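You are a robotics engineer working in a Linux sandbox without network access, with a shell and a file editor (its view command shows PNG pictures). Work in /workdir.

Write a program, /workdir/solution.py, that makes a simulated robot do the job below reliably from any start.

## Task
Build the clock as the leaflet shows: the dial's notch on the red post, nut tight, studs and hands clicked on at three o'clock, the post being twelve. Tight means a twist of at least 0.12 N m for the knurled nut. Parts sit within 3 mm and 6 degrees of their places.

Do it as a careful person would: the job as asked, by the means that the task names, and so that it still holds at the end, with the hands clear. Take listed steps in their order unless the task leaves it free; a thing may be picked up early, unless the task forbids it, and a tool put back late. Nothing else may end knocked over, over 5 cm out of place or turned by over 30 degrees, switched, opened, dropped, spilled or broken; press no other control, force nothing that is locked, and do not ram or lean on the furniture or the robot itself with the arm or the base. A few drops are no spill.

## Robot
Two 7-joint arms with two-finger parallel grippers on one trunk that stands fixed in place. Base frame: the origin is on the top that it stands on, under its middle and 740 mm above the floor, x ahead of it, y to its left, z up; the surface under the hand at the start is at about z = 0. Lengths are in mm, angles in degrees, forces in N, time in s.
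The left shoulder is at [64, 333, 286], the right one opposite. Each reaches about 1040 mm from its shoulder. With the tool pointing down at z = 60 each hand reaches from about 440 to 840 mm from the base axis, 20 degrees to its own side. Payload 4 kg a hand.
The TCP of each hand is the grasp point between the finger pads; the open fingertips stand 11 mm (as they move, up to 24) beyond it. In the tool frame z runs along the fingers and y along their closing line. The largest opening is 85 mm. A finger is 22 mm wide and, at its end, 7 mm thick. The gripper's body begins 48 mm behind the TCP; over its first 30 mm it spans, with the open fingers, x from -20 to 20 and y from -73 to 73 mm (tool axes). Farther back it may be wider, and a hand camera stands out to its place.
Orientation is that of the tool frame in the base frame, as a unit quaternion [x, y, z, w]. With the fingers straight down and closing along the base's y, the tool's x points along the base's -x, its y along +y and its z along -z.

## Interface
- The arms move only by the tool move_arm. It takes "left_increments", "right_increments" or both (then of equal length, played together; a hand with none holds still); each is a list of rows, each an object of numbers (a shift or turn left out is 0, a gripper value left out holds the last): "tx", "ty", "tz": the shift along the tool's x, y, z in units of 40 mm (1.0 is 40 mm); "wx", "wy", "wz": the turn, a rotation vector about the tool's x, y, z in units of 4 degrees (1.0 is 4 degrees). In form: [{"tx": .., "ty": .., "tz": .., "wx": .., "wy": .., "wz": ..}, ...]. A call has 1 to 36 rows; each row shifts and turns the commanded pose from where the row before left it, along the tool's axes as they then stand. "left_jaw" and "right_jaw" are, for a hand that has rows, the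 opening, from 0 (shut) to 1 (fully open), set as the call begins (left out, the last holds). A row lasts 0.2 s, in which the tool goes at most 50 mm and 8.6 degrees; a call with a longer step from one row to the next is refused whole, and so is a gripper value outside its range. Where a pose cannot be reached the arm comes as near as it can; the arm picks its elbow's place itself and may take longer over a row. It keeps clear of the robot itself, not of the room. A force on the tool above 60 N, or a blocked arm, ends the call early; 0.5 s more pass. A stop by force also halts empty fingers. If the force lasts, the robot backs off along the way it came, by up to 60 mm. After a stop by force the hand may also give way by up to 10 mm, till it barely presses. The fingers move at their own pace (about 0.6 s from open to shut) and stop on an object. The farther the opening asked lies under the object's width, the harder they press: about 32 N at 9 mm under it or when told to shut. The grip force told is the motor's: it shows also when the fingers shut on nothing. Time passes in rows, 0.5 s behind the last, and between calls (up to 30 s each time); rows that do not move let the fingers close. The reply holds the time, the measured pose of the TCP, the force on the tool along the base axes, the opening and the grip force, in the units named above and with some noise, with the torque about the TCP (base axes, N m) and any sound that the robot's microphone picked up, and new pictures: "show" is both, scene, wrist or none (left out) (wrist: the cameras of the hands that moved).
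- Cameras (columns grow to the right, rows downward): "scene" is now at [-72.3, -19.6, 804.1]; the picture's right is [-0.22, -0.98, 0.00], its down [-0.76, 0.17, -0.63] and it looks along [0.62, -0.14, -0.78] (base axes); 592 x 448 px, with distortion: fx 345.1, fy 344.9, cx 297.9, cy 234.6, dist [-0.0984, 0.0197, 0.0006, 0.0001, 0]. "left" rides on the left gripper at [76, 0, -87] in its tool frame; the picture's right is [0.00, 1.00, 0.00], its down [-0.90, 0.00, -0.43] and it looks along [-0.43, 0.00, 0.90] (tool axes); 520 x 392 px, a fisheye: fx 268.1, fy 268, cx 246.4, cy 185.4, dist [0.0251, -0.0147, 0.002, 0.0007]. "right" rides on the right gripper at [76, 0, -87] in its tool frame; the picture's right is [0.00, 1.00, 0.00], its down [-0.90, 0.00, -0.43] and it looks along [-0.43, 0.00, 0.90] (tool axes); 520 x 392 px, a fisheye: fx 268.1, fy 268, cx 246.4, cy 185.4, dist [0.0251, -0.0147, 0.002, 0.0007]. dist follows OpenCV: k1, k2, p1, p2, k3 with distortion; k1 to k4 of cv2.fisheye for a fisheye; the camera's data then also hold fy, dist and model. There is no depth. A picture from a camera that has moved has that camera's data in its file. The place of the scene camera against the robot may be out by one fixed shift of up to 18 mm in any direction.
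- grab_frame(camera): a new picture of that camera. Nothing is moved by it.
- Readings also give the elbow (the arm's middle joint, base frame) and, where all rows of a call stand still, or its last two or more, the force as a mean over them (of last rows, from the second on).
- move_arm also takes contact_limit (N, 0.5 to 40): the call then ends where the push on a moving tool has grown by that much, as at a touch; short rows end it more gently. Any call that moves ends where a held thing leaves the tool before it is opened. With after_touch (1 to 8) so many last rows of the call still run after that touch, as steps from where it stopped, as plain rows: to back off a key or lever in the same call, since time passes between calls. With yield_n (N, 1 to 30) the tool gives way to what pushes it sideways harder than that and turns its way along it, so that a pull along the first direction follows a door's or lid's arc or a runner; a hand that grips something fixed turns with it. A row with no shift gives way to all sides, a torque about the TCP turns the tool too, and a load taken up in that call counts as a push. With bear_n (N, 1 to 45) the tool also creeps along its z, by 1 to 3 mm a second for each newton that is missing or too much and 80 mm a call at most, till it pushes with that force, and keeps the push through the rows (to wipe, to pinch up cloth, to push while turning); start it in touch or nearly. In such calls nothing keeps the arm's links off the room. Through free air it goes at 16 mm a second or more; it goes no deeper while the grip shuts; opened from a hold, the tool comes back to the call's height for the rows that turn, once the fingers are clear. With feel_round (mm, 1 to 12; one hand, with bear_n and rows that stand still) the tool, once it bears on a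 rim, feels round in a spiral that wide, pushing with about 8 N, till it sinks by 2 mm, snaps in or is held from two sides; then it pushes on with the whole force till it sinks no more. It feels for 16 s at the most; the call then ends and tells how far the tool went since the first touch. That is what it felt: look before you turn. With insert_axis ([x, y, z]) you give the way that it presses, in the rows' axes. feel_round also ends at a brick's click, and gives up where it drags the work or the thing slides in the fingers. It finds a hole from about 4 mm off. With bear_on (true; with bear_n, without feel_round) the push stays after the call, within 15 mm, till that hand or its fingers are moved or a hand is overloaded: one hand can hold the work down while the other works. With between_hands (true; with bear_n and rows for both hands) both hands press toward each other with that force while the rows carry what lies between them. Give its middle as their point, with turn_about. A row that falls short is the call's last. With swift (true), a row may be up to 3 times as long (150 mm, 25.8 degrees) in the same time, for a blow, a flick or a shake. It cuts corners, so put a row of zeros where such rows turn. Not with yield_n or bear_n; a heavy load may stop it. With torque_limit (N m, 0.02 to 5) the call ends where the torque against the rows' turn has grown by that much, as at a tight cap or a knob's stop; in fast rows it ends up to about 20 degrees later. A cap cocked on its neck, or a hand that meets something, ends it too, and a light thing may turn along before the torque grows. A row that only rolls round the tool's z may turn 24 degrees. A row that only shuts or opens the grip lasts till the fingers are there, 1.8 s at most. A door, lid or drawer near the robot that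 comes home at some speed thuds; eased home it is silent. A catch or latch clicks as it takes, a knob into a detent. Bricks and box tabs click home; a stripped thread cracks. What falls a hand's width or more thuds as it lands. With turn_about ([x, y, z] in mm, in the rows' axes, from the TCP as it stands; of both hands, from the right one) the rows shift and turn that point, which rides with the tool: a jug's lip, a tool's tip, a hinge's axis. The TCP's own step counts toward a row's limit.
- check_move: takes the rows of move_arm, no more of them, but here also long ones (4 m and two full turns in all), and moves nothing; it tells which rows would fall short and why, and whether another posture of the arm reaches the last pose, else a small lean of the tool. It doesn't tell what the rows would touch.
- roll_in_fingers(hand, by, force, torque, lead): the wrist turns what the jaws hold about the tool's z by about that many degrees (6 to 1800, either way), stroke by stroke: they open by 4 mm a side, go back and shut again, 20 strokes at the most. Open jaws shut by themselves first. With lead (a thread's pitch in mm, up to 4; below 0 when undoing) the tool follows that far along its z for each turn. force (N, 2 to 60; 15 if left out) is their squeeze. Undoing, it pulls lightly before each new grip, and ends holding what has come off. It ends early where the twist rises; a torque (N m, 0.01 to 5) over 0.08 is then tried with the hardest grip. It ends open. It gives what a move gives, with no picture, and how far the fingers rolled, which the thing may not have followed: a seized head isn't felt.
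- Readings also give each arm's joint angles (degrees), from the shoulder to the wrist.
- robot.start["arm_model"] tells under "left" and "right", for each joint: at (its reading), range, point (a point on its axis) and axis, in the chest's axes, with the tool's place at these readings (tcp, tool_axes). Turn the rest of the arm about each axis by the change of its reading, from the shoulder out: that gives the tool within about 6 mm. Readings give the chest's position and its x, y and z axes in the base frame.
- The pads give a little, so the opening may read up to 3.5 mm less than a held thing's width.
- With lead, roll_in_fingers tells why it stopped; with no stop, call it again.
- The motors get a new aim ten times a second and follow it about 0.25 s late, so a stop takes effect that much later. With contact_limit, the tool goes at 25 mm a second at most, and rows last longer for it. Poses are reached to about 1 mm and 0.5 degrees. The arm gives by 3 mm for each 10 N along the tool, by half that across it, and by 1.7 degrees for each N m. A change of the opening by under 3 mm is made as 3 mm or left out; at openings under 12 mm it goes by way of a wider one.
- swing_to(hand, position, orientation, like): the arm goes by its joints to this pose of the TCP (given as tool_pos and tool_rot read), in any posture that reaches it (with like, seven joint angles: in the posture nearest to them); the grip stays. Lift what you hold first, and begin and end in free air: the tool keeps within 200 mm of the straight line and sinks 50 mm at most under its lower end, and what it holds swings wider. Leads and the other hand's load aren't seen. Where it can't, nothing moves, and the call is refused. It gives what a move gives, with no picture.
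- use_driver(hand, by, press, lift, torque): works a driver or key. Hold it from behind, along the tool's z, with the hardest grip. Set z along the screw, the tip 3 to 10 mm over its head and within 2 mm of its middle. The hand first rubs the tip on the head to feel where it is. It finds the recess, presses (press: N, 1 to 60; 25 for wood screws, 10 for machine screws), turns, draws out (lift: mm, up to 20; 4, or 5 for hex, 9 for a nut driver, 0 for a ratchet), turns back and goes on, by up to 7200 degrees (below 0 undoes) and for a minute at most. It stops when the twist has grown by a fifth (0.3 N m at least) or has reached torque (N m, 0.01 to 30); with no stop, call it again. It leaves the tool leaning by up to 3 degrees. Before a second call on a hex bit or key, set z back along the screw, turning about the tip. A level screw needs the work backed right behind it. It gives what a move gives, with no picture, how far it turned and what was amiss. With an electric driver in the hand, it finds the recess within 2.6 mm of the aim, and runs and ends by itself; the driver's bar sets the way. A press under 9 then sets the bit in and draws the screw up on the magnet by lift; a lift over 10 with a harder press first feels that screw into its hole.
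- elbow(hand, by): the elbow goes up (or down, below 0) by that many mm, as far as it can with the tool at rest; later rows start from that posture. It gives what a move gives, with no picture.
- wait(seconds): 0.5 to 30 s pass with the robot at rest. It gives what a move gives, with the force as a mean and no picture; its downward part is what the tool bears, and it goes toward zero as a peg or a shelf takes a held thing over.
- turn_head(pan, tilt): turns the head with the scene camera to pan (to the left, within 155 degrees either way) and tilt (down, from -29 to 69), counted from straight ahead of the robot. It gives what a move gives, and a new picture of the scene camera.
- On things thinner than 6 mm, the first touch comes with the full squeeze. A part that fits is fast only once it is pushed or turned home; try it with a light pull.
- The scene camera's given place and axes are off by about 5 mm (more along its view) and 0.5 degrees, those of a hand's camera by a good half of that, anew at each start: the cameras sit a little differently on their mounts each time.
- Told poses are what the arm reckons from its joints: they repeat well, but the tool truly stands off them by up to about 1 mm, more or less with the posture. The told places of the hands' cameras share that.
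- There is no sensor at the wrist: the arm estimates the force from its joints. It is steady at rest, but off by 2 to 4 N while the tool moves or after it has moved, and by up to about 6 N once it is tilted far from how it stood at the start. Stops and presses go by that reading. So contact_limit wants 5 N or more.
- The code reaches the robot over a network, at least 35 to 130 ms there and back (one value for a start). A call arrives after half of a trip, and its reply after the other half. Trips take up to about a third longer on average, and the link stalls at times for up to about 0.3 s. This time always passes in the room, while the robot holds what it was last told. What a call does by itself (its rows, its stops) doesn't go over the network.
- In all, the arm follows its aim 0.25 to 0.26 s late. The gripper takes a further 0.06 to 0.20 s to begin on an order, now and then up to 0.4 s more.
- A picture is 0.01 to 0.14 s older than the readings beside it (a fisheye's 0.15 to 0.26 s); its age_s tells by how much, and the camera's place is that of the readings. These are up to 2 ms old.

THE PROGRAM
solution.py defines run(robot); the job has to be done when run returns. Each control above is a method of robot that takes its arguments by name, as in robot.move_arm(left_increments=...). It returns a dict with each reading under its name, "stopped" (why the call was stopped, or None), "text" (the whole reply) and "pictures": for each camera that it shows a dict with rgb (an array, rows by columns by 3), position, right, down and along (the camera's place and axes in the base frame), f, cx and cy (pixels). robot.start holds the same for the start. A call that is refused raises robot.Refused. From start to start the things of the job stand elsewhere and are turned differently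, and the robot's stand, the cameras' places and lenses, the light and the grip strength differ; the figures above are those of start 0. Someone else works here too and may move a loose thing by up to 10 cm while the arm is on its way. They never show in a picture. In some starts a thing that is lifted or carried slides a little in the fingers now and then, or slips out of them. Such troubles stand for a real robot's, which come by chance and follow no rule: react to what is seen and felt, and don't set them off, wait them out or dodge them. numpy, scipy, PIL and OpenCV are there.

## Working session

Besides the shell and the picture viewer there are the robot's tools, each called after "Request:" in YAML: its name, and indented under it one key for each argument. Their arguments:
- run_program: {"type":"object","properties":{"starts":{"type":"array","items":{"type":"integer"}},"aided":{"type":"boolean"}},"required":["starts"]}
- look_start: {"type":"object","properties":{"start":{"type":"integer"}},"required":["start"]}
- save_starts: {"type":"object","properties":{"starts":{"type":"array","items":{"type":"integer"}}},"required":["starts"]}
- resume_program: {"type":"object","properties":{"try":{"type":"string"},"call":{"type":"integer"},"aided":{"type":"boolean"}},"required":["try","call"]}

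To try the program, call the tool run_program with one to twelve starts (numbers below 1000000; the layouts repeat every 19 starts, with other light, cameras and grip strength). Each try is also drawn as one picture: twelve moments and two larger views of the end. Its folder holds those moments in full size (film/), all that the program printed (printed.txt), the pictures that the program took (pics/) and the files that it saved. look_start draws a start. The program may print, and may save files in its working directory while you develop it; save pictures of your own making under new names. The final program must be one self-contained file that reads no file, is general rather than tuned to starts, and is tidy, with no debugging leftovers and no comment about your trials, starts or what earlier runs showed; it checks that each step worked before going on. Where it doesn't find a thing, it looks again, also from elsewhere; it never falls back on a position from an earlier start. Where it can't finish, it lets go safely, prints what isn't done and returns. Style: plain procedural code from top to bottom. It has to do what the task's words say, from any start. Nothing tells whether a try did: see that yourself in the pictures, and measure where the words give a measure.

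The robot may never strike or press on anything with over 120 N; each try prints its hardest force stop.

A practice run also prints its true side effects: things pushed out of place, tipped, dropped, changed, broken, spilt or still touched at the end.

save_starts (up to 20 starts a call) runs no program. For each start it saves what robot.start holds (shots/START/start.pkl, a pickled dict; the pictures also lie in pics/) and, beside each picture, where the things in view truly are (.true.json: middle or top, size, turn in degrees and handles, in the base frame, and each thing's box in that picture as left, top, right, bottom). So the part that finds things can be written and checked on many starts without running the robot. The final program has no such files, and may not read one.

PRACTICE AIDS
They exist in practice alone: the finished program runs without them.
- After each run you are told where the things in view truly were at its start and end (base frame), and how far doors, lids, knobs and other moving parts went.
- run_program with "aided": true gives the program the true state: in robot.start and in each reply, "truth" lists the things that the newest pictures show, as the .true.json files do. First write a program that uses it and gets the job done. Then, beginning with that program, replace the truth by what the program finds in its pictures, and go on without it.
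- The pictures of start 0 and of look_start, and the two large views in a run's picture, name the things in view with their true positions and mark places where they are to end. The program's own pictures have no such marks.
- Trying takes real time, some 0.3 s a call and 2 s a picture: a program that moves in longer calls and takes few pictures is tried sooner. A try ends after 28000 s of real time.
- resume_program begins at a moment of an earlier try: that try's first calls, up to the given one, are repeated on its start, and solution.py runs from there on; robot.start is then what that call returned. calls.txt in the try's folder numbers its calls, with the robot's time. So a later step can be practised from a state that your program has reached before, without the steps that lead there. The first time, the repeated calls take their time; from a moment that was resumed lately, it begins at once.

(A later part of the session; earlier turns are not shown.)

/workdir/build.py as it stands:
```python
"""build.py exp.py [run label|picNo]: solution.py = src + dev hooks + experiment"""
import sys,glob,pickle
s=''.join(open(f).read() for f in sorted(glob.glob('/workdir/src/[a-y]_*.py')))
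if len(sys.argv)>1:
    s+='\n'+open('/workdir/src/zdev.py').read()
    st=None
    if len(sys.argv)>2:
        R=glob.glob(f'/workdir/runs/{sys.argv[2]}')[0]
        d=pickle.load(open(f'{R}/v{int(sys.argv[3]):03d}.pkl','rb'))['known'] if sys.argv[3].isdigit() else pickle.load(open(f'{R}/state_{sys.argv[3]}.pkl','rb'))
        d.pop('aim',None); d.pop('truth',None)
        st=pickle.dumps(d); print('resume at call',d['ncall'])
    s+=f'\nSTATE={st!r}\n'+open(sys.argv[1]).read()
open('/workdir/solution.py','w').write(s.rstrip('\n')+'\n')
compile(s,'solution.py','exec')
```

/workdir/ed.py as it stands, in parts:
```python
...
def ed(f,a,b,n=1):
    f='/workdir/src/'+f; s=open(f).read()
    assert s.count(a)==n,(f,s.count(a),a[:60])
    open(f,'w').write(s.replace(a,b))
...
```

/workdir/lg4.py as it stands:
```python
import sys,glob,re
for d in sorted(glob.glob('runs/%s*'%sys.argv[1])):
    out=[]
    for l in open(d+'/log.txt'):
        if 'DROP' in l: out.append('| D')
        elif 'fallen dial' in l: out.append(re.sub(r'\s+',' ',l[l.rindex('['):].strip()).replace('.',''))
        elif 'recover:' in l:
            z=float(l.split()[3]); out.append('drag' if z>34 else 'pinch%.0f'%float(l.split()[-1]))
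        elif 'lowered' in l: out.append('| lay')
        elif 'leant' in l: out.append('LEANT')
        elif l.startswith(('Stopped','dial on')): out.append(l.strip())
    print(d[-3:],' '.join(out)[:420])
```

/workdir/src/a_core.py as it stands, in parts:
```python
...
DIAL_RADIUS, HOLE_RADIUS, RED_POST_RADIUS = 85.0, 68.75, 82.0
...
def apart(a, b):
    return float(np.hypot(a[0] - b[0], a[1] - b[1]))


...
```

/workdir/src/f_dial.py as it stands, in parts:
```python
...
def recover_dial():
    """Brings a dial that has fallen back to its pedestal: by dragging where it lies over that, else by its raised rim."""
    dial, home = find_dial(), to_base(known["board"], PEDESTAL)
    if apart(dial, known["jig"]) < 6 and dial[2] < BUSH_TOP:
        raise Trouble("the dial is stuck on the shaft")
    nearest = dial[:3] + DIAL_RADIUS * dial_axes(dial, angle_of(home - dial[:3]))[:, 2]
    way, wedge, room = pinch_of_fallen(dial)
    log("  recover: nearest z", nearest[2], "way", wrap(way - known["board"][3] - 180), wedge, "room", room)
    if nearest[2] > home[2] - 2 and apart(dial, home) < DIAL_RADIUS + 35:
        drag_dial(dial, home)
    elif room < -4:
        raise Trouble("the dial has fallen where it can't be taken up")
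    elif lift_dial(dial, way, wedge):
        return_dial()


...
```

```bash
cd /workdir && grep -n "recover\|fallen\|DROP" runs/067_start157/log.txt | cut -c1-200; sed -n 205,216p runs/067_start157/log.txt | cut -c1-330; cat src/a_core.py
```

```text
152:DROP f 0.48
172:  fallen dial [ 784.77 -495.36   43.95    0.    -14.26   21.92] 0.9513888888888888 [-115.   -2.   44.]
173:  recover: nearest z 44.258430959202144 way -19.97979326240386 30 room 2.0424128244450372
190:  fallen dial [ 785.57 -491.28   43.29    0.    -13.24   21.82] 0.9652777777777778 [-113.   -6.   43.]
191:  recover: nearest z 43.31474433975543 way -19.65989852674602 30 room 2.3317642616944525
208:  fallen dial [ 785.14 -486.8    42.78    0.    -11.89   22.06] 0.9444444444444444 [-109.   -9.   43.]
209:  recover: nearest z 41.44402813900337 way -19.329536495544176 30 room 3.3438785397976254
226:  fallen dial [ 785.11 -483.23   40.94    0.    -10.39   21.69] 0.9444444444444444 [-107.  -11.   41.]
227:  recover: nearest z 38.396248458755274 way -19.06003400163854 30 room 3.9408358158515355
269:DROP f 0.49
289:  fallen dial [ 774.27 -513.85   52.89    0.    -22.33   24.55] 0.9444444444444444 [-121.   18.   53.]
290:  recover: nearest z 52.174349287371896 way 38.4380612946577 20 room 11.324085806424154
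307:  fallen dial [ 774.3  -513.29   52.99    0.    -22.23   24.65] 0.9583333333333334 [-120.   18.   53.]
308:  recover: nearest z 52.245437128135215 way 38.48023364164044 20 room 10.949241288647492
325:  fallen dial [ 774.26 -513.68   53.46    0.    -22.38   24.76] 0.9583333333333334 [-121.   18.   53.]
326:  recover: nearest z 52.63111332700153 way 38.45067919249573 20 room 11.504717119272659
343:  fallen dial [ 774.36 -513.56   53.33    0.    -22.16   24.82] 0.9652777777777778 [-121.   18.   53.]
344:  recover: nearest z 52.245958941420206 way 38.46143836242828 20 room 11.384337463213612
361:  fallen dial [ 773.9  -512.99   53.14    0.    -22.25   24.81] 0.9305555555555556 [-120.   18.   53.]
362:  recover: nearest z 52.194246846095794 way 38.49556894197076 20 room 10.793805508574444
379:  fallen dial [ 789.47 -498.12   44.77    0.    -15.08   21.58] 0.9444444444444444 [-121.   -4.   45.]
380:  recover: nearest z 47.43196882037791 way -20.105645719372717 40 room 1.747330892679054
397:  fallen dial [ 789.59 -499.99   44.63    0.    -15.59   21.49] 0.9375 [-122.   -2.   45.]
398:  recover: nearest z 47.720612993268816 way 47.75660707758482 30 room 6.804284677252088
415:  fallen dial [ 788.3  -501.27   45.14    0.    -16.1    21.67] 0.9375 [-122.   -1.   45.]
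416:  recover: nearest z 48.06446623841596 way 47.63846358362525 30 room 7.915466307928867
433:  fallen dial [ 792.46 -499.33   44.04    0.    -15.29   21.15] 0.9583333333333334 [-123.   -5.   44.]
434:  recover: nearest z 48.1076835008153 way -16.144603489152473 40 room 1.7393413196429464
451:  fallen dial [ 792.94 -501.06   43.82    0.    -15.81   20.76] 0.9583333333333334 [-125.   -4.   44.]
452:  recover: nearest z 48.73020299991043 way 47.73537253747986 30 room 7.855405009458288
469:  fallen dial [ 837.18 -570.11   36.93    0.     -0.18   -0.41] 0.9565217391304348 [-205.   14.   37.]
470:  recover: nearest z 37.41193991640171 way -28.2966032985546 40 room 6.324742116625316
491:DROP f 0.54
511:  fallen dial [ 752.56 -510.37   45.59    0.     14.71   23.22] 0.9722222222222222 [-103.   31.   46.]
512:  recover: nearest z 6.67623762062253 way -13.725521747485914 10 room 8.262717694752247
   [157] pic 42 right ['view_over', 'find_dial']
   [158] t242 {right: 5, right_jaw: 1.0} p[720.9, -408.6, 220.6] e[0.8 0.7 0.6] F[3.0, -0.4, -1.0] g85.2/0.1  
   [159] pic 43 right ['view_over', 'find_dial']
  fallen dial [ 785.14 -486.8    42.78    0.    -11.89   22.06] 0.9444444444444444 [-109.   -9.   43.]
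  recover: nearest z 41.44402813900337 way -19.329536495544176 30 room 3.3438785397976254
   [160] t244 {right: 8, right_jaw: 0.0} p[792.0, -507.3, 96.1] e[-0.4 -0.7 -0.1] F[2.1, -0.5, -2.3] g0.0/29.5  
   [161] t248 {right: 18, cl: 5} p[792.7, -507.3, 74.5] e[ 0.7  0.  12.4] F[1.5, 0.5, 1.7] g0.0/30.0 stopped in row 14 (right hand): the force on the tool changed by as much as was asked; the commanded pose now lies on the row's line, as far along as the tool got 
   [162] t252 {right: 30, bear_n: 10, insert_axis: [-0.5980013990206854, -0.0004077145997801457, 0.801494953532527]} p[827.2, -565.0, 61.9] e[-25.8  45.5 -12.6] F[1.9, -0.8, 0.6] g0.0/30.2 stopped in row 19 (right hand): the force on the tool passed its limit at 60 N (the readings are from after the stop); the commanded pose is 
   [163] t253 {right: 5} p[827.0, -564.9, 101.6] e[-0.2  0.1 -0.3] F[2.6, -0.1, -1.3] g0.0/30.0  {'stops so far': '1, the hardest at 60 N'}
   [164] t255 {right: 5, right_jaw: 1.0} p[765.2, -562.9, 169.7] e[ 0.5  0.4 -0.3] F[3.7, -2.2, 0.9] g85.2/0.1  {'stops so far': '1, the hardest at 60 N'}
   [165] pic 44 right ['sight_dial', 'fit_dial']
  dial [ 741.16 -619.32   36.     28.  ] 0.044444444444444446
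"""Builds the poured wall clock in its jig, in the leaflet's order.

Lengths are in mm, angles in degrees, forces in N. A "place" is [x, y, z, yaw] in the base frame.
"""
from itertools import product

import cv2
import numpy as np
from scipy.ndimage import map_coordinates, uniform_filter1d
from scipy.spatial.transform import Rotation

# The robot.
SHOULDER = np.array([60.0, -330.0, 286.0])      # of the right arm, which does the work
WRIST, REACH = 310.0, 715.0                     # TCP to wrist, and shoulder to wrist at most
POSTURE = [5.0, 20.0, 0.0, 85.0, 0.0, 75.0, 0.0]  # its joint angles with the elbow up and the wrist bent down
CAMERA = np.array([76.0, 0.0, -87.0])           # in the tool's axes
UP, STILL = np.array([0.0, 0.0, 1.0]), np.zeros(3)
TRAVEL_Z = 125.0                                # TCP height at which a held part clears everything on the board

# What is fixed on the board, in the board's axes: middle, half sizes and top.
BOARD, RACK, BAR = (0, 0, 380, 167, 6), (265, -17, 66, 12, 18), (270, -92, 45, 4, 16)
HAND_RESTS = [(204, 61, 31, 7, 18), (214, 116, 41, 7, 18)]
PEDESTAL = (-225, 22, 36)

# The clock in its jig: the height of each part's underside, and the radius of the stud holes and the posts.
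SEAT = {"movement": 36.0, "rubber washer": 52.0, "dial": 55.0, "brass washer": 61.0, "nut": 62.6, "stud": 61.0,
        "hour hand": 71.6, "minute hand": 78.1}
JIG_LEVELS = [14.0, 36.0, 43.0, 52.0, 61.0]     # its plate, its nest, its rim, the movement's top and the dial's
BUSH_TOP, SHAFT_TOP = 70.5, 84.5
DIAL_RADIUS, HOLE_RADIUS, RED_POST_RADIUS = 85.0, 68.75, 82.0

# Everything that the program knows while it runs.
known = {}


class Trouble(Exception):
    """A step that cannot be completed."""


# ---------------------------------------------------------------- geometry

def heading(angle):
    return np.array([np.cos(np.radians(angle)), np.sin(np.radians(angle)), 0.0])


def angle_of(vector):
    return np.degrees(np.arctan2(vector[1], vector[0]))


def wrap(angle, period=360.0):
    return (angle + period / 2) % period - period / 2


def turn(vector):
    """Rotation matrix of a rotation vector in degrees."""
    return Rotation.from_rotvec(vector, degrees=True).as_matrix()


def turn_vector(matrix):
    return Rotation.from_matrix(matrix).as_rotvec(degrees=True)


def at(xy, z):
    return np.array([xy[0], xy[1], z], float)


def apart(a, b):
    return float(np.hypot(a[0] - b[0], a[1] - b[1]))


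def to_base(place, points):
    return np.asarray(points, float) @ turn(UP * place[3]).T + place[:3]


def to_local(place, points):
    return (np.asarray(points, float) - place[:3]) @ turn(UP * place[3])


def downward(yaw, lean=0.0):
    """Tool pointing down, its camera looking along yaw, the fingers leaning that way by lean."""
    return turn(UP * yaw) @ turn([0.0, 180.0 - lean, 0.0])


# ---------------------------------------------------------------- moving the arms

def command(name, **arguments):
    known["reply"] = getattr(known["robot"], name)(**{key: value for key, value in arguments.items() if value is not None})
    heard = str(known["reply"].get("heard", ""))
    known["clicks"] += heard.count("snap") - heard.count("pop")
    if "left the tool" in str(known["reply"]["stopped"]):
        known["lost"] = pose()[0]
    if "on something outside" in str(known["reply"]["stopped"]):
        raise Trouble("the arm has run into something")
    return known["reply"]


def pose(hand="right"):
    reply = known["reply"]
    return np.array(reply[hand + "_tool_pos"], float), Rotation.from_quat(reply[hand + "_tool_rot"]).as_matrix()


def gap(hand="right"):
    return known["reply"][hand + "_finger_gap"]


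def force(hand="right"):
    return np.array(known["reply"][hand + "_ft_force"], float)


def tip_reach(opening):
    """How far the fingertips stand beyond the TCP at this opening."""
    return np.sqrt(57.4 ** 2 - (opening / 2 - 5.4) ** 2) - 33.1


def follow(hand, poses, step=45.0, swing=8.0, still=0, jaw=None, **options):
    """Goes through the poses on straight lines, from the pose last commanded."""
    position, rotation = known["aim"][hand]
    rows = []
    for goal, goal_rotation in poses:
        spin = turn_vector(rotation.T @ goal_rotation)
        rolls_only = np.linalg.norm(goal - position) < 0.01 and np.hypot(*spin[:2]) < 0.01
        count = int(max(np.linalg.norm(goal - position) / step, np.linalg.norm(spin) / (22 if rolls_only else swing))) + 1
        for i in range(count):
            shift = (rotation @ turn(spin * i / count)).T @ (goal - position) / count
            values = np.r_[shift / 40, spin / count / 4]
            rows.append(dict(zip(("tx", "ty", "tz", "wx", "wy", "wz"), map(float, values))))
        position, rotation = np.array(goal, float), goal_rotation
    rows += [{}] * still
    if jaw is not None:
        options[hand + "_jaw"] = float(np.clip(jaw / 85, 0, 1))
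    known["aim"][hand] = position, rotation
    for first in range(0, len(rows), 36):
        reply = command("move_arm", **{hand + "_increments": rows[first:first + 36]}, **options)
        if reply["stopped"]:
            known["aim"][hand] = pose(hand)
            break
    return reply


def move(position, rotation=None, hand="right", **options):
    rotation = known["aim"][hand][1] if rotation is None else rotation
    return follow(hand, [(np.array(position, float), rotation)], **options)


def shift(vector, hand="right", **options):
    return move(known["aim"][hand][0] + vector, None, hand, **options)


def approach(position, rotation, lifts=(14.0, 7.0, 0.0), limit=8):
    """Comes down to a pose in steps, taking out after each what the arm is off. False where it touches on the way."""
    trim = np.zeros(3)
    for number, lift in enumerate(lifts):
        goal = position + lift * UP
        step = 30 if number == 0 else 2.5
        if move(goal + trim, rotation, step=step, contact_limit=limit if number else None)["stopped"]:
            return False
        trim = np.clip(trim + 0.7 * (goal - pose()[0]) / (1 + 0.4 * number), -2, 2)
    return True


def set_jaw(opening):
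    shift(STILL, jaw=opening, still=2)


def yaw_of(rotation):
    return angle_of(rotation[:, 1]) - 90


def bearing(point):
    return angle_of(point[:3] - SHOULDER)


def roll_of(yaw, point):
    """The yaw of a downward tool against its arm; the wrist covers about 15 to 345 of it."""
    return (yaw - bearing(point)) % 360


def roll_now():
    """The tool's roll, with the wrist joint telling which turn of it this is."""
    position, rotation = known["aim"]["right"]
    rough = known["reply"]["right_joint angles"][6] + 170
    return rough + wrap(roll_of(yaw_of(rotation), position) - rough)


def lean_for(point):
    """The lean that a tool at roll 180 needs to work at a far point."""
    return -float(np.clip((apart(point, SHOULDER) - 680) / 4, 0, 45))


def reachable(position, rotation, margin=0):
    """Whether the right arm can take this pose; a tool that leans far has to come in from the left of its arm."""
    wrist = at(position, max(position[2], 100)) - WRIST * rotation[:, 2]
    middle, spread = (180, 165 - margin) if rotation[2, 2] < -0.8 else (90, 35 - margin / 2)
    return np.linalg.norm(wrist - SHOULDER) < REACH - margin and abs(roll_of(yaw_of(rotation), position) - middle) < spread


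def take_posture():
    """Lifts the right hand clear of everything and swings its arm into the working posture."""
    move(at(pose()[0], 370))
    command("swing_to", hand="right", position=[500, -330, 380], orientation=[1, 0, 0, 0], like=POSTURE)
    known["aim"]["right"] = pose()


def travel(position, yaw, lean=0.0, height=TRAVEL_Z, **options):
    """Takes the tool over everything to a new pose, rolling the way that the wrist allows. False where it falls short.

    A tool that leans far is righted before it rolls, so that the wrist doesn't flip over."""
    if known["reply"]["right_joint angles"][5] < 0 and pose()[1][2, 2] < -0.9:
        take_posture()
    start, rotation = known["aim"]["right"]
    rolls = roll_now(), roll_of(yaw, position)
    leans = np.array([np.degrees(np.arctan2(rotation[:, 2] @ heading(yaw_of(rotation)), -rotation[2, 2])), lean])
    if np.any(leans > -50):
        leans[leans < -50] = 0.0
    a, b = at(start, max(start[2], height)), at(position, max(position[2], height))
    poses = [(a, rotation)] if a[2] > start[2] + 1 else []
    parts = int(max(abs(rolls[1] - rolls[0]) / 30, apart(a, b) / 170)) + 1
    for part in np.arange(int(rotation[2, 2] < -0.65), parts + 1) / parts:
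        point = a + (b - a) * part
        poses.append((point, downward(bearing(point) + np.interp(part, [0, 1], rolls), np.interp(part, [0, 1], leans))))
    if leans[1] != lean:
        poses.append((b, downward(yaw, lean)))
    if b[2] > position[2]:
        poses.append((np.array(position, float), downward(yaw, lean)))
    return arrive(poses, **options)


def arrive(poses, still=2, **options):
    """Follows the poses and tells whether the tool got to the last of them."""
    stopped = follow("right", poses, still=still, **options)["stopped"]
    position, rotation = known["aim"]["right"] = pose()
    goal, goal_rotation = poses[-1]
    return not stopped and np.linalg.norm(position - goal) < 6 and np.linalg.norm(turn_vector(rotation.T @ goal_rotation)) < 3


# ---------------------------------------------------------------- the cameras

def view_of(picture, camera):
    axes = np.array([picture["right"], picture["down"], picture["along"]], float).T
    view = dict(picture, camera=camera, axes=Rotation.from_matrix(axes).as_matrix())
    view["image"] = cv2.GaussianBlur(np.asarray(picture["rgb"], np.float32), (0, 0), 0.6)
    view["free"] = np.ones(view["image"].shape[:2], np.uint8)
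    if camera != "scene":
        view["tool"], view["gap"] = pose(camera), gap(camera)
        mask_gripper(view)
    return view


def look(camera="right"):
    return view_of(known["robot"].grab_frame(camera=camera)["pictures"][camera], camera)


def camera_pose(view):
    """The told pose of the camera, corrected by what was measured of its mount."""
    mount = view["mount"] if "mount" in view else known["mount"][view["camera"]]
    return view["position"] + view["axes"] @ mount[:3], view["axes"] @ turn(mount[3:])


def project(view, points):
    origin, axes = camera_pose(view)
    q, k = (np.asarray(points, float) - origin) @ axes, view["dist"]
    radius = np.maximum(np.hypot(q[..., 0], q[..., 1]), 1e-9)
    if view["model"] == "fisheye":
        bent = np.minimum(np.arctan2(radius, q[..., 2]), 1.6)
        bent = bent * np.polyval([k[3], k[2], k[1], k[0], 1], bent ** 2)
    else:
        bent = np.minimum(radius / np.maximum(q[..., 2], 1e-3), 3.0)
        bent = bent * np.polyval([k[1], k[0], 1], bent ** 2)
    scale = bent / radius
    return np.stack([view["f"] * scale * q[..., 0] + view["cx"], view["fy"] * scale * q[..., 1] + view["cy"]], -1)


def mask_gripper(view):
    """Marks the pixels that the gripper and the lens's rim hide."""
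    position, rotation = view["tool"]
    half, tip = view["gap"] / 2, tip_reach(view["gap"])
    hidden = np.zeros_like(view["free"])
    boxes = [(-22, 22, -76, 76, -85, -45)]
    for side in (1, -1):
        boxes.append((-12, 12, side * (half - 1), side * (half + 9), tip - 38, tip + 1))
        boxes.append((-12, 12, side * (half + 5), side * (half + 16), tip - 38, tip - 14))
        boxes.append((-20, 20, side * (half - 1), side * 76, -50, tip - 36))
    for box in boxes:
        corners = np.array(np.meshgrid(*[np.linspace(box[i], box[i + 1], 4) for i in (0, 2, 4)])).reshape(3, -1).T
        hull = cv2.convexHull(np.round(project(view, corners @ rotation.T + position)).astype(np.int32))
        cv2.fillConvexPoly(hidden, hull, 1)
    rows, columns = np.indices(hidden.shape)
    hidden[np.hypot(columns - view["cx"], rows - view["cy"]) > 285] = 1
    view["free"] = 1 - cv2.dilate(hidden, np.ones((7, 7), np.uint8))


def sample(image, pixels):
    return map_coordinates(image, [pixels[..., 1], pixels[..., 0]], order=1, mode="constant")


def top_view(view, image, middle, z, half, scale):
    """An image of this view as seen on the level z from above: rows along y, columns along x."""
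    steps = np.arange(-half, half + scale / 2, scale)
    x, y = np.meshgrid(middle[0] + steps, middle[1] + steps)
    points = np.stack([x, y, np.full_like(x, z)], -1)
    pixels = project(view, points)
    return sample(image, pixels), sample(view["free"].astype(np.float32), pixels) > 0.99, points


def match(view, image, middle, z, reach, scale, pattern, size, yaws=(0,), count=1):
    """The places within reach of a middle where pattern(x, y) lies best on the image, each with how strongly it shows.

    The pattern is +1 where the image should be high and -1 where it should be low, and spreads out by size."""
    top, seen, points = top_view(view, image, middle, z, reach + size, scale)
    near = np.linalg.norm(points - at(middle, z), axis=2) < reach
    steps = np.arange(-int(size / scale), int(size / scale) + 1) * scale
    x, y = np.meshgrid(steps, steps)
    layers = np.dstack([seen, seen * top]).astype(np.float32)
    best, best_yaw = np.full(top.shape, -9.0), np.zeros(top.shape)
    for yaw in yaws:
        c, s, _ = heading(yaw)
        signs = pattern(c * x + s * y, c * y - s * x)
        score, share = 0.0, 1.0
        for sign in (1, -1):
            kernel = (signs == sign).astype(np.float32) / np.sum(signs == sign)
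            weight, total = cv2.split(cv2.filter2D(layers, -1, kernel, borderType=cv2.BORDER_CONSTANT))
            score = score + sign * total / np.maximum(weight, 0.01)
            share = np.minimum(share, weight)
        better = near & (share > 0.55) & (score > best)
        best[better], best_yaw[better] = score[better], yaw
    peaks = []
    for _ in range(count):
        index = np.unravel_index(np.argmax(best), best.shape)
        peaks.append((np.r_[points[index], best_yaw[index]], float(best[index])))
        best[np.linalg.norm(points - points[index], axis=2) < min(size, 30)] = -9.0
    return peaks


def disc(outer, inner=-np.inf):
    """The signed distance from a disc or a ring."""
    return lambda x, y: np.maximum(np.hypot(x, y) - outer, inner - np.hypot(x, y))


def strip(first, last, half_width):
    """The signed distance from a rectangle that lies along x."""
    return lambda x, y: np.maximum(np.maximum(first - x, x - last), np.abs(y) - half_width)


def rimmed(rim, *shapes):
    """The pattern of a thing made of these shapes: +1 on it and -1 on a rim around it."""
    def pattern(x, y):
        distance = np.min([shape(x, y) for shape in shapes], 0)
        return 2 * (distance < 0) - (distance < rim)

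    return pattern
```

```bash
cd /workdir && python - <<'E'
from ed import *
ed('src/f_dial.py','''    if nearest[2] > home[2] - 2 and apart(dial, home) < DIAL_RADIUS + 35:
''','''    if nearest[2] > home[2] - 2 and apart(dial, home) < DIAL_RADIUS + (35 if room < 1 else 10):
''')
E
cat ed.py; grep -n "DIAL_RADIUS + (35" src/f_dial.py; python build.py dr.py; cat final.py
```

```text
"""ed(file, old, new): exact, unique replacement"""
def ed(f,a,b,n=1):
    f='/workdir/src/'+f; s=open(f).read()
    assert s.count(a)==n,(f,s.count(a),a[:60])
    open(f,'w').write(s.replace(a,b))
def edfun(f,name,new):
    import re
    f='/workdir/src/'+f; s=open(f).read()
    m=re.search(r'^def %s\(.*?(?=^\n\n\S|^\n\n\n|\Z)'%name,s,re.S|re.M); assert m,name
    open(f,'w').write(s[:m.start()]+new.strip('\n')+'\n'+s[m.end():])
def e(a,b,n=1):
    import glob
    fs=[f for f in sorted(glob.glob('/workdir/src/[a-y]_*.py')) if a in open(f).read()]
    if len(fs)!=1 or open(fs[0]).read().count(a)!=n: print('FAILED',len(fs),a[:70]); return
    s=open(fs[0]).read(); open(fs[0],'w').write(s.replace(a,b))
def line(start,new):
    """replace the one line that starts (after indentation) with start; new is indented alike"""
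    import glob
    hits=[(f,i) for f in sorted(glob.glob('/workdir/src/[a-y]_*.py')) for i,l in enumerate(open(f).read().split('\n')) if l.lstrip().startswith(start)]
    if len(hits)!=1: print('FAILED',len(hits),start[:70]); return
    f,i=hits[0]; L=open(f).read().split('\n'); ind=L[i][:len(L[i])-len(L[i].lstrip())]
    L[i:i+1]=[ind+x if x else '' for x in new.split('\n')] if new is not None else []
    open(f,'w').write('\n'.join(L))
"""final.py: solution.py = src without the development log lines"""
import glob,re,ast
s=''.join(open(f).read() for f in sorted(glob.glob('/workdir/src/[a-y]_*.py')))
s=''.join(l for l in s.splitlines(True) if not re.match(r'\s*log\(',l))
assert 'log(' not in s.replace('np.log(','') and 'true_offset' not in s and 'truth' not in s
s=re.sub(r'\n{4,}','\n\n\n',s).rstrip('\n')+'\n'
open('/workdir/solution.py','w').write(s)
tree=ast.parse(s)
# unused locals / unknown names
import builtins
top={n.name for n in tree.body if isinstance(n,(ast.FunctionDef,ast.ClassDef))}
for n in tree.body:
    if isinstance(n,ast.Assign):
        top|={x.id for t in n.targets for x in ast.walk(t) if isinstance(x,ast.Name)}
    if isinstance(n,(ast.Import,ast.ImportFrom)): top|={a.asname or a.name for a in n.names}
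loads={x.id for x in ast.walk(tree) if isinstance(x,ast.Name) and isinstance(x.ctx,ast.Load)}
print('unused top:',top-loads-{'run'})
for f in tree.body:
    if isinstance(f,ast.FunctionDef):
        st={x.id for x in ast.walk(f) if isinstance(x,ast.Name) and isinstance(x.ctx,ast.Store)}|{x.arg for x in ast.walk(f) if isinstance(x,ast.arg)}|{x.name for x in ast.walk(f) if isinstance(x,(ast.FunctionDef,ast.ExceptHandler)) and x is not f and x.name}
        ld={x.id for x in ast.walk(f) if isinstance(x,ast.Name) and isinstance(x.ctx,ast.Load)}
        un=st-ld-{'_'}; bad=ld-st-top-set(dir(builtins))
        if un or bad: print(f.name,'unused',un,'unknown',bad)
print(len(s.splitlines()),'lines; longest',max(map(len,s.splitlines())))Traceback (most recent call last):
  File "<stdin>", line 2, in <module>
  File "/workdir/ed.py", line 3, in ed
    f='/workdir/src/'+f; s=open(f).read()
                           ~~~~^^^
FileNotFoundError: [Errno 2] No such file or directory: '/workdir/src/src/f_dial.py'
```

```bash
cd /workdir && python - <<'E'
from ed import *
ed('f_dial.py','''    if nearest[2] > home[2] - 2 and apart(dial, home) < DIAL_RADIUS + 35:
''','''    if nearest[2] > home[2] - 2 and apart(dial, home) < DIAL_RADIUS + (35 if room < 1 else 10):
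''')
E
grep -n "DIAL_RADIUS + (35" src/f_dial.py; python build.py dr.py
```

```text
194:    if nearest[2] > home[2] - 2 and apart(dial, home) < DIAL_RADIUS + (35 if room < 1 else 10):
```

Request:
run_program:
  starts: [157,164,169,166]
  aided: true

```text
start 157: the program ran to its end; ended at 451 s after 275 calls; force stops 0; side effects: none; picture: runs/068_start157/film.png
truly, at the start (base frame, mm): clock jig middle [653.0, -436.0, 38.0], turned -129.0 degrees; clock movement middle [718.0, -252.0, 30.0], turned 122.0 degrees; rubber washer middle [592.0, -179.0, 17.0], turned 135.0 degrees; poured dial middle [843.0, -592.0, 39.0], turned 100.0 degrees; brass washer middle [557.0, -143.0, 17.0], turned 135.0 degrees; knurled nut middle [614.0, -288.0, 10.0], turned -87.0 degrees; hour stud middle [511.0, -260.0, 13.0], turned 140.0 degrees; hour stud middle [622.0, -151.0, 13.0], turned 108.0 degrees; hour stud middle [486.0, -226.0, 13.0], turned -39.0 degrees; hour stud middle [527.0, -118.0, 13.0], turned 17.0 degrees; hour hand middle [513.0, -315.0, 21.0], turned 135.0 degrees; minute hand middle [467.0, -348.0, 21.0], turned 45.0 degrees; leaflet middle [514.0, -680.0, 133.0], turned 138.0 degrees; clock work board middle [700.0, -417.0, 18.0], turned 135.0 degrees
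truly, at the end (base frame, mm): clock jig middle [653.0, -436.0, 38.0], turned -129.0 degrees; clock movement middle [648.0, -431.0, 60.0], turned 51.0 degrees; rubber washer middle [648.0, -431.0, 54.0], turned 164.0 degrees; poured dial middle [648.0, -431.0, 58.0], turned -130.0 degrees; brass washer middle [557.0, -143.0, 17.0], turned 135.0 degrees; knurled nut middle [614.0, -288.0, 10.0], turned -87.0 degrees; hour stud middle [511.0, -260.0, 13.0], turned 140.0 degrees; hour stud middle [622.0, -151.0, 13.0], turned 108.0 degrees; hour stud middle [486.0, -226.0, 13.0], turned -39.0 degrees; hour stud middle [527.0, -118.0, 13.0], turned 17.0 degrees; hour hand middle [513.0, -315.0, 21.0], turned 135.0 degrees; minute hand middle [467.0, -348.0, 21.0], turned 45.0 degrees; clock work board middle [700.0, -417.0, 18.0], turned 135.0 degrees; leaflet middle [514.0, -680.0, 133.0], turned 138.0 degrees
dial on

start 164: the program ran to its end; ended at 525 s after 311 calls; force stops 0; side effects: none; picture: runs/068_start164/film.png
truly, at the start (base frame, mm): clock jig middle [614.0, -419.0, 38.0], turned 130.0 degrees; clock movement middle [661.0, -198.0, 30.0], turned -163.0 degrees; rubber washer middle [557.0, -143.0, 17.0], turned 135.0 degrees; poured dial middle [808.0, -556.0, 39.0], turned 100.0 degrees; brass washer middle [521.0, -108.0, 17.0], turned 135.0 degrees; knurled nut middle [555.0, -310.0, 10.0], turned 174.0 degrees; hour stud middle [595.0, -146.0, 13.0], turned -44.0 degrees; hour stud middle [440.0, -183.0, 13.0], turned -147.0 degrees; hour stud middle [518.0, -125.0, 12.0], turned 158.0 degrees; hour stud middle [397.0, -132.0, 13.0], turned 93.0 degrees; hour hand middle [477.0, -280.0, 21.0], turned 135.0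 degrees; minute hand middle [432.0, -312.0, 21.0], turned 45.0 degrees; leaflet middle [461.0, -617.0, 133.0], turned 141.0 degrees; clock work board middle [665.0, -382.0, 18.0], turned 135.0 degrees
truly, at the end (base frame, mm): clock jig middle [614.0, -419.0, 38.0], turned 130.0 degrees; clock movement middle [618.0, -416.0, 60.0], turned -50.0 degrees; rubber washer middle [618.0, -415.0, 54.0], turned 13.0 degrees; poured dial middle [618.0, -416.0, 58.0], turned 130.0 degrees; brass washer middle [521.0, -108.0, 17.0], turned 135.0 degrees; knurled nut middle [555.0, -310.0, 10.0], turned 174.0 degrees; hour stud middle [595.0, -146.0, 13.0], turned -44.0 degrees; hour stud middle [440.0, -183.0, 13.0], turned -147.0 degrees; hour stud middle [518.0, -125.0, 12.0], turned 158.0 degrees; hour stud middle [397.0, -132.0, 13.0], turned 93.0 degrees; hour hand middle [477.0, -280.0, 21.0], turned 135.0 degrees; minute hand middle [432.0, -312.0, 21.0], turned 45.0 degrees; clock work board middle [665.0, -382.0, 18.0], turned 135.0 degrees; leaflet middle [461.0, -617.0, 133.0], turned 141.0 degrees
dial on

start 169: the program ran to its end; ended at 402 s after 255 calls; force stops 0; side effects: none; picture: runs/068_start169/film.png
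truly, at the start (base frame, mm): clock jig middle [603.0, -392.0, 38.0], turned 132.0 degrees; clock movement middle [619.0, -204.0, 30.0], turned -47.0 degrees; rubber washer middle [536.0, -111.0, 17.0], turned 135.0 degrees; poured dial middle [790.0, -523.0, 39.0], turned 100.0 degrees; brass washer middle [501.0, -76.0, 17.0], turned 135.0 degrees; knurled nut middle [526.0, -260.0, 10.0], turned -131.0 degrees; hour stud middle [461.0, -181.0, 13.0], turned 131.0 degrees; hour stud middle [406.0, -152.0, 13.0], turned -146.0 degrees; hour stud middle [462.0, -107.0, 13.0], turned -55.0 degrees; hour stud middle [419.0, -50.0, 13.0], turned 21.0 degrees; hour hand middle [458.0, -249.0, 21.0], turned 135.0 degrees; minute hand middle [412.0, -281.0, 21.0], turned 45.0 degrees; leaflet middle [407.0, -577.0, 133.0], turned 141.0 degrees
truly, at the end (base frame, mm): clock jig middle [603.0, -392.0, 38.0], turned 132.0 degrees; clock movement middle [608.0, -387.0, 60.0], turned 132.0 degrees; rubber washer middle [608.0, -387.0, 54.0], turned 155.0 degrees; poured dial middle [608.0, -387.0, 58.0], turned 132.0 degrees; brass washer middle [501.0, -76.0, 17.0], turned 135.0 degrees; knurled nut middle [526.0, -260.0, 10.0], turned -131.0 degrees; hour stud middle [461.0, -181.0, 13.0], turned 131.0 degrees; hour stud middle [406.0, -152.0, 13.0], turned -146.0 degrees; hour stud middle [462.0, -107.0, 13.0], turned -55.0 degrees; hour stud middle [420.0, -50.0, 13.0], turned 21.0 degrees; hour hand middle [458.0, -249.0, 21.0], turned 135.0 degrees; minute hand middle [412.0, -281.0, 21.0], turned 45.0 degrees; clock work board middle [646.0, -349.0, 18.0], turned 135.0 degrees; leaflet middle [407.0, -577.0, 133.0], turned 141.0 degrees
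dial on

start 166: the program ran to its end; ended at 510 s after 307 calls; force stops 0; side effects: none; picture: runs/068_start166/film.png
truly, at the start (base frame, mm): clock jig middle [726.0, -394.0, 38.0], turned -46.0 degrees; clock movement middle [377.0, -269.0, 30.0], turned 80.0 degrees; rubber washer middle [592.0, -178.0, 17.0], turned 135.0 degrees; poured dial middle [843.0, -592.0, 39.0], turned 100.0 degrees; brass washer middle [557.0, -143.0, 17.0], turned 135.0 degrees; knurled nut middle [575.0, -319.0, 10.0], turned -28.0 degrees; hour stud middle [481.0, -213.0, 13.0], turned 24.0 degrees; hour stud middle [521.0, -167.0, 13.0], turned -43.0 degrees; hour stud middle [436.0, -174.0, 13.0], turned -73.0 degrees; hour hand middle [513.0, -315.0, 21.0], turned 135.0 degrees; minute hand middle [467.0, -347.0, 21.0], turned 45.0 degrees; leaflet middle [441.0, -559.0, 133.0], turned 133.0 degrees
truly, at the end (base frame, mm): clock jig middle [726.0, -394.0, 38.0], turned -46.0 degrees; clock movement middle [722.0, -397.0, 60.0], turned 44.0 degrees; rubber washer middle [722.0, -397.0, 54.0], turned 6.0 degrees; poured dial middle [722.0, -398.0, 58.0], turned -46.0 degrees; brass washer middle [557.0, -143.0, 17.0], turned 135.0 degrees; knurled nut middle [575.0, -319.0, 10.0], turned -28.0 degrees; hour stud middle [608.0, -242.0, 13.0], turned -14.0 degrees; hour stud middle [481.0, -213.0, 13.0], turned 24.0 degrees; hour stud middle [521.0, -167.0, 13.0], turned -43.0 degrees; hour stud middle [436.0, -174.0, 13.0], turned -73.0 degrees; hour hand middle [513.0, -315.0, 21.0], turned 135.0 degrees; minute hand middle [467.0, -347.0, 21.0], turned 45.0 degrees; clock work board middle [700.0, -417.0, 18.0], turned 135.0 degrees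; leaflet middle [441.0, -559.0, 133.0], turned 133.0 degrees
dial on
```

```bash
cd /workdir && python lg4.py 068 | cut -c1-250; python final.py && cp solution.py sol_069.py && cp -r src src_bak069
```

```text
157 | D [-121 -8 43] drag | D [-121 29 55] drag | D [-105 26 44] pinch15 | lay dial on
164 | D [-112 5 38] drag [-195 15 35] drag | D [-147 24 30] drag [-187 24 35] drag | D [-100 7 33] pinch2 | lay | lay dial on
166 | D [-173 12 31] drag | D [-147 -3 46] drag [-226 5 37] drag | D [-103 15 37] pinch2 | lay dial on
169 | D [-109 60 40] pinch9 | D [-122 -2 37] drag [-191 6 36] drag | D [-209 13 36] drag | lay dial on
unused top: set()
1816 lines; longest 130
```

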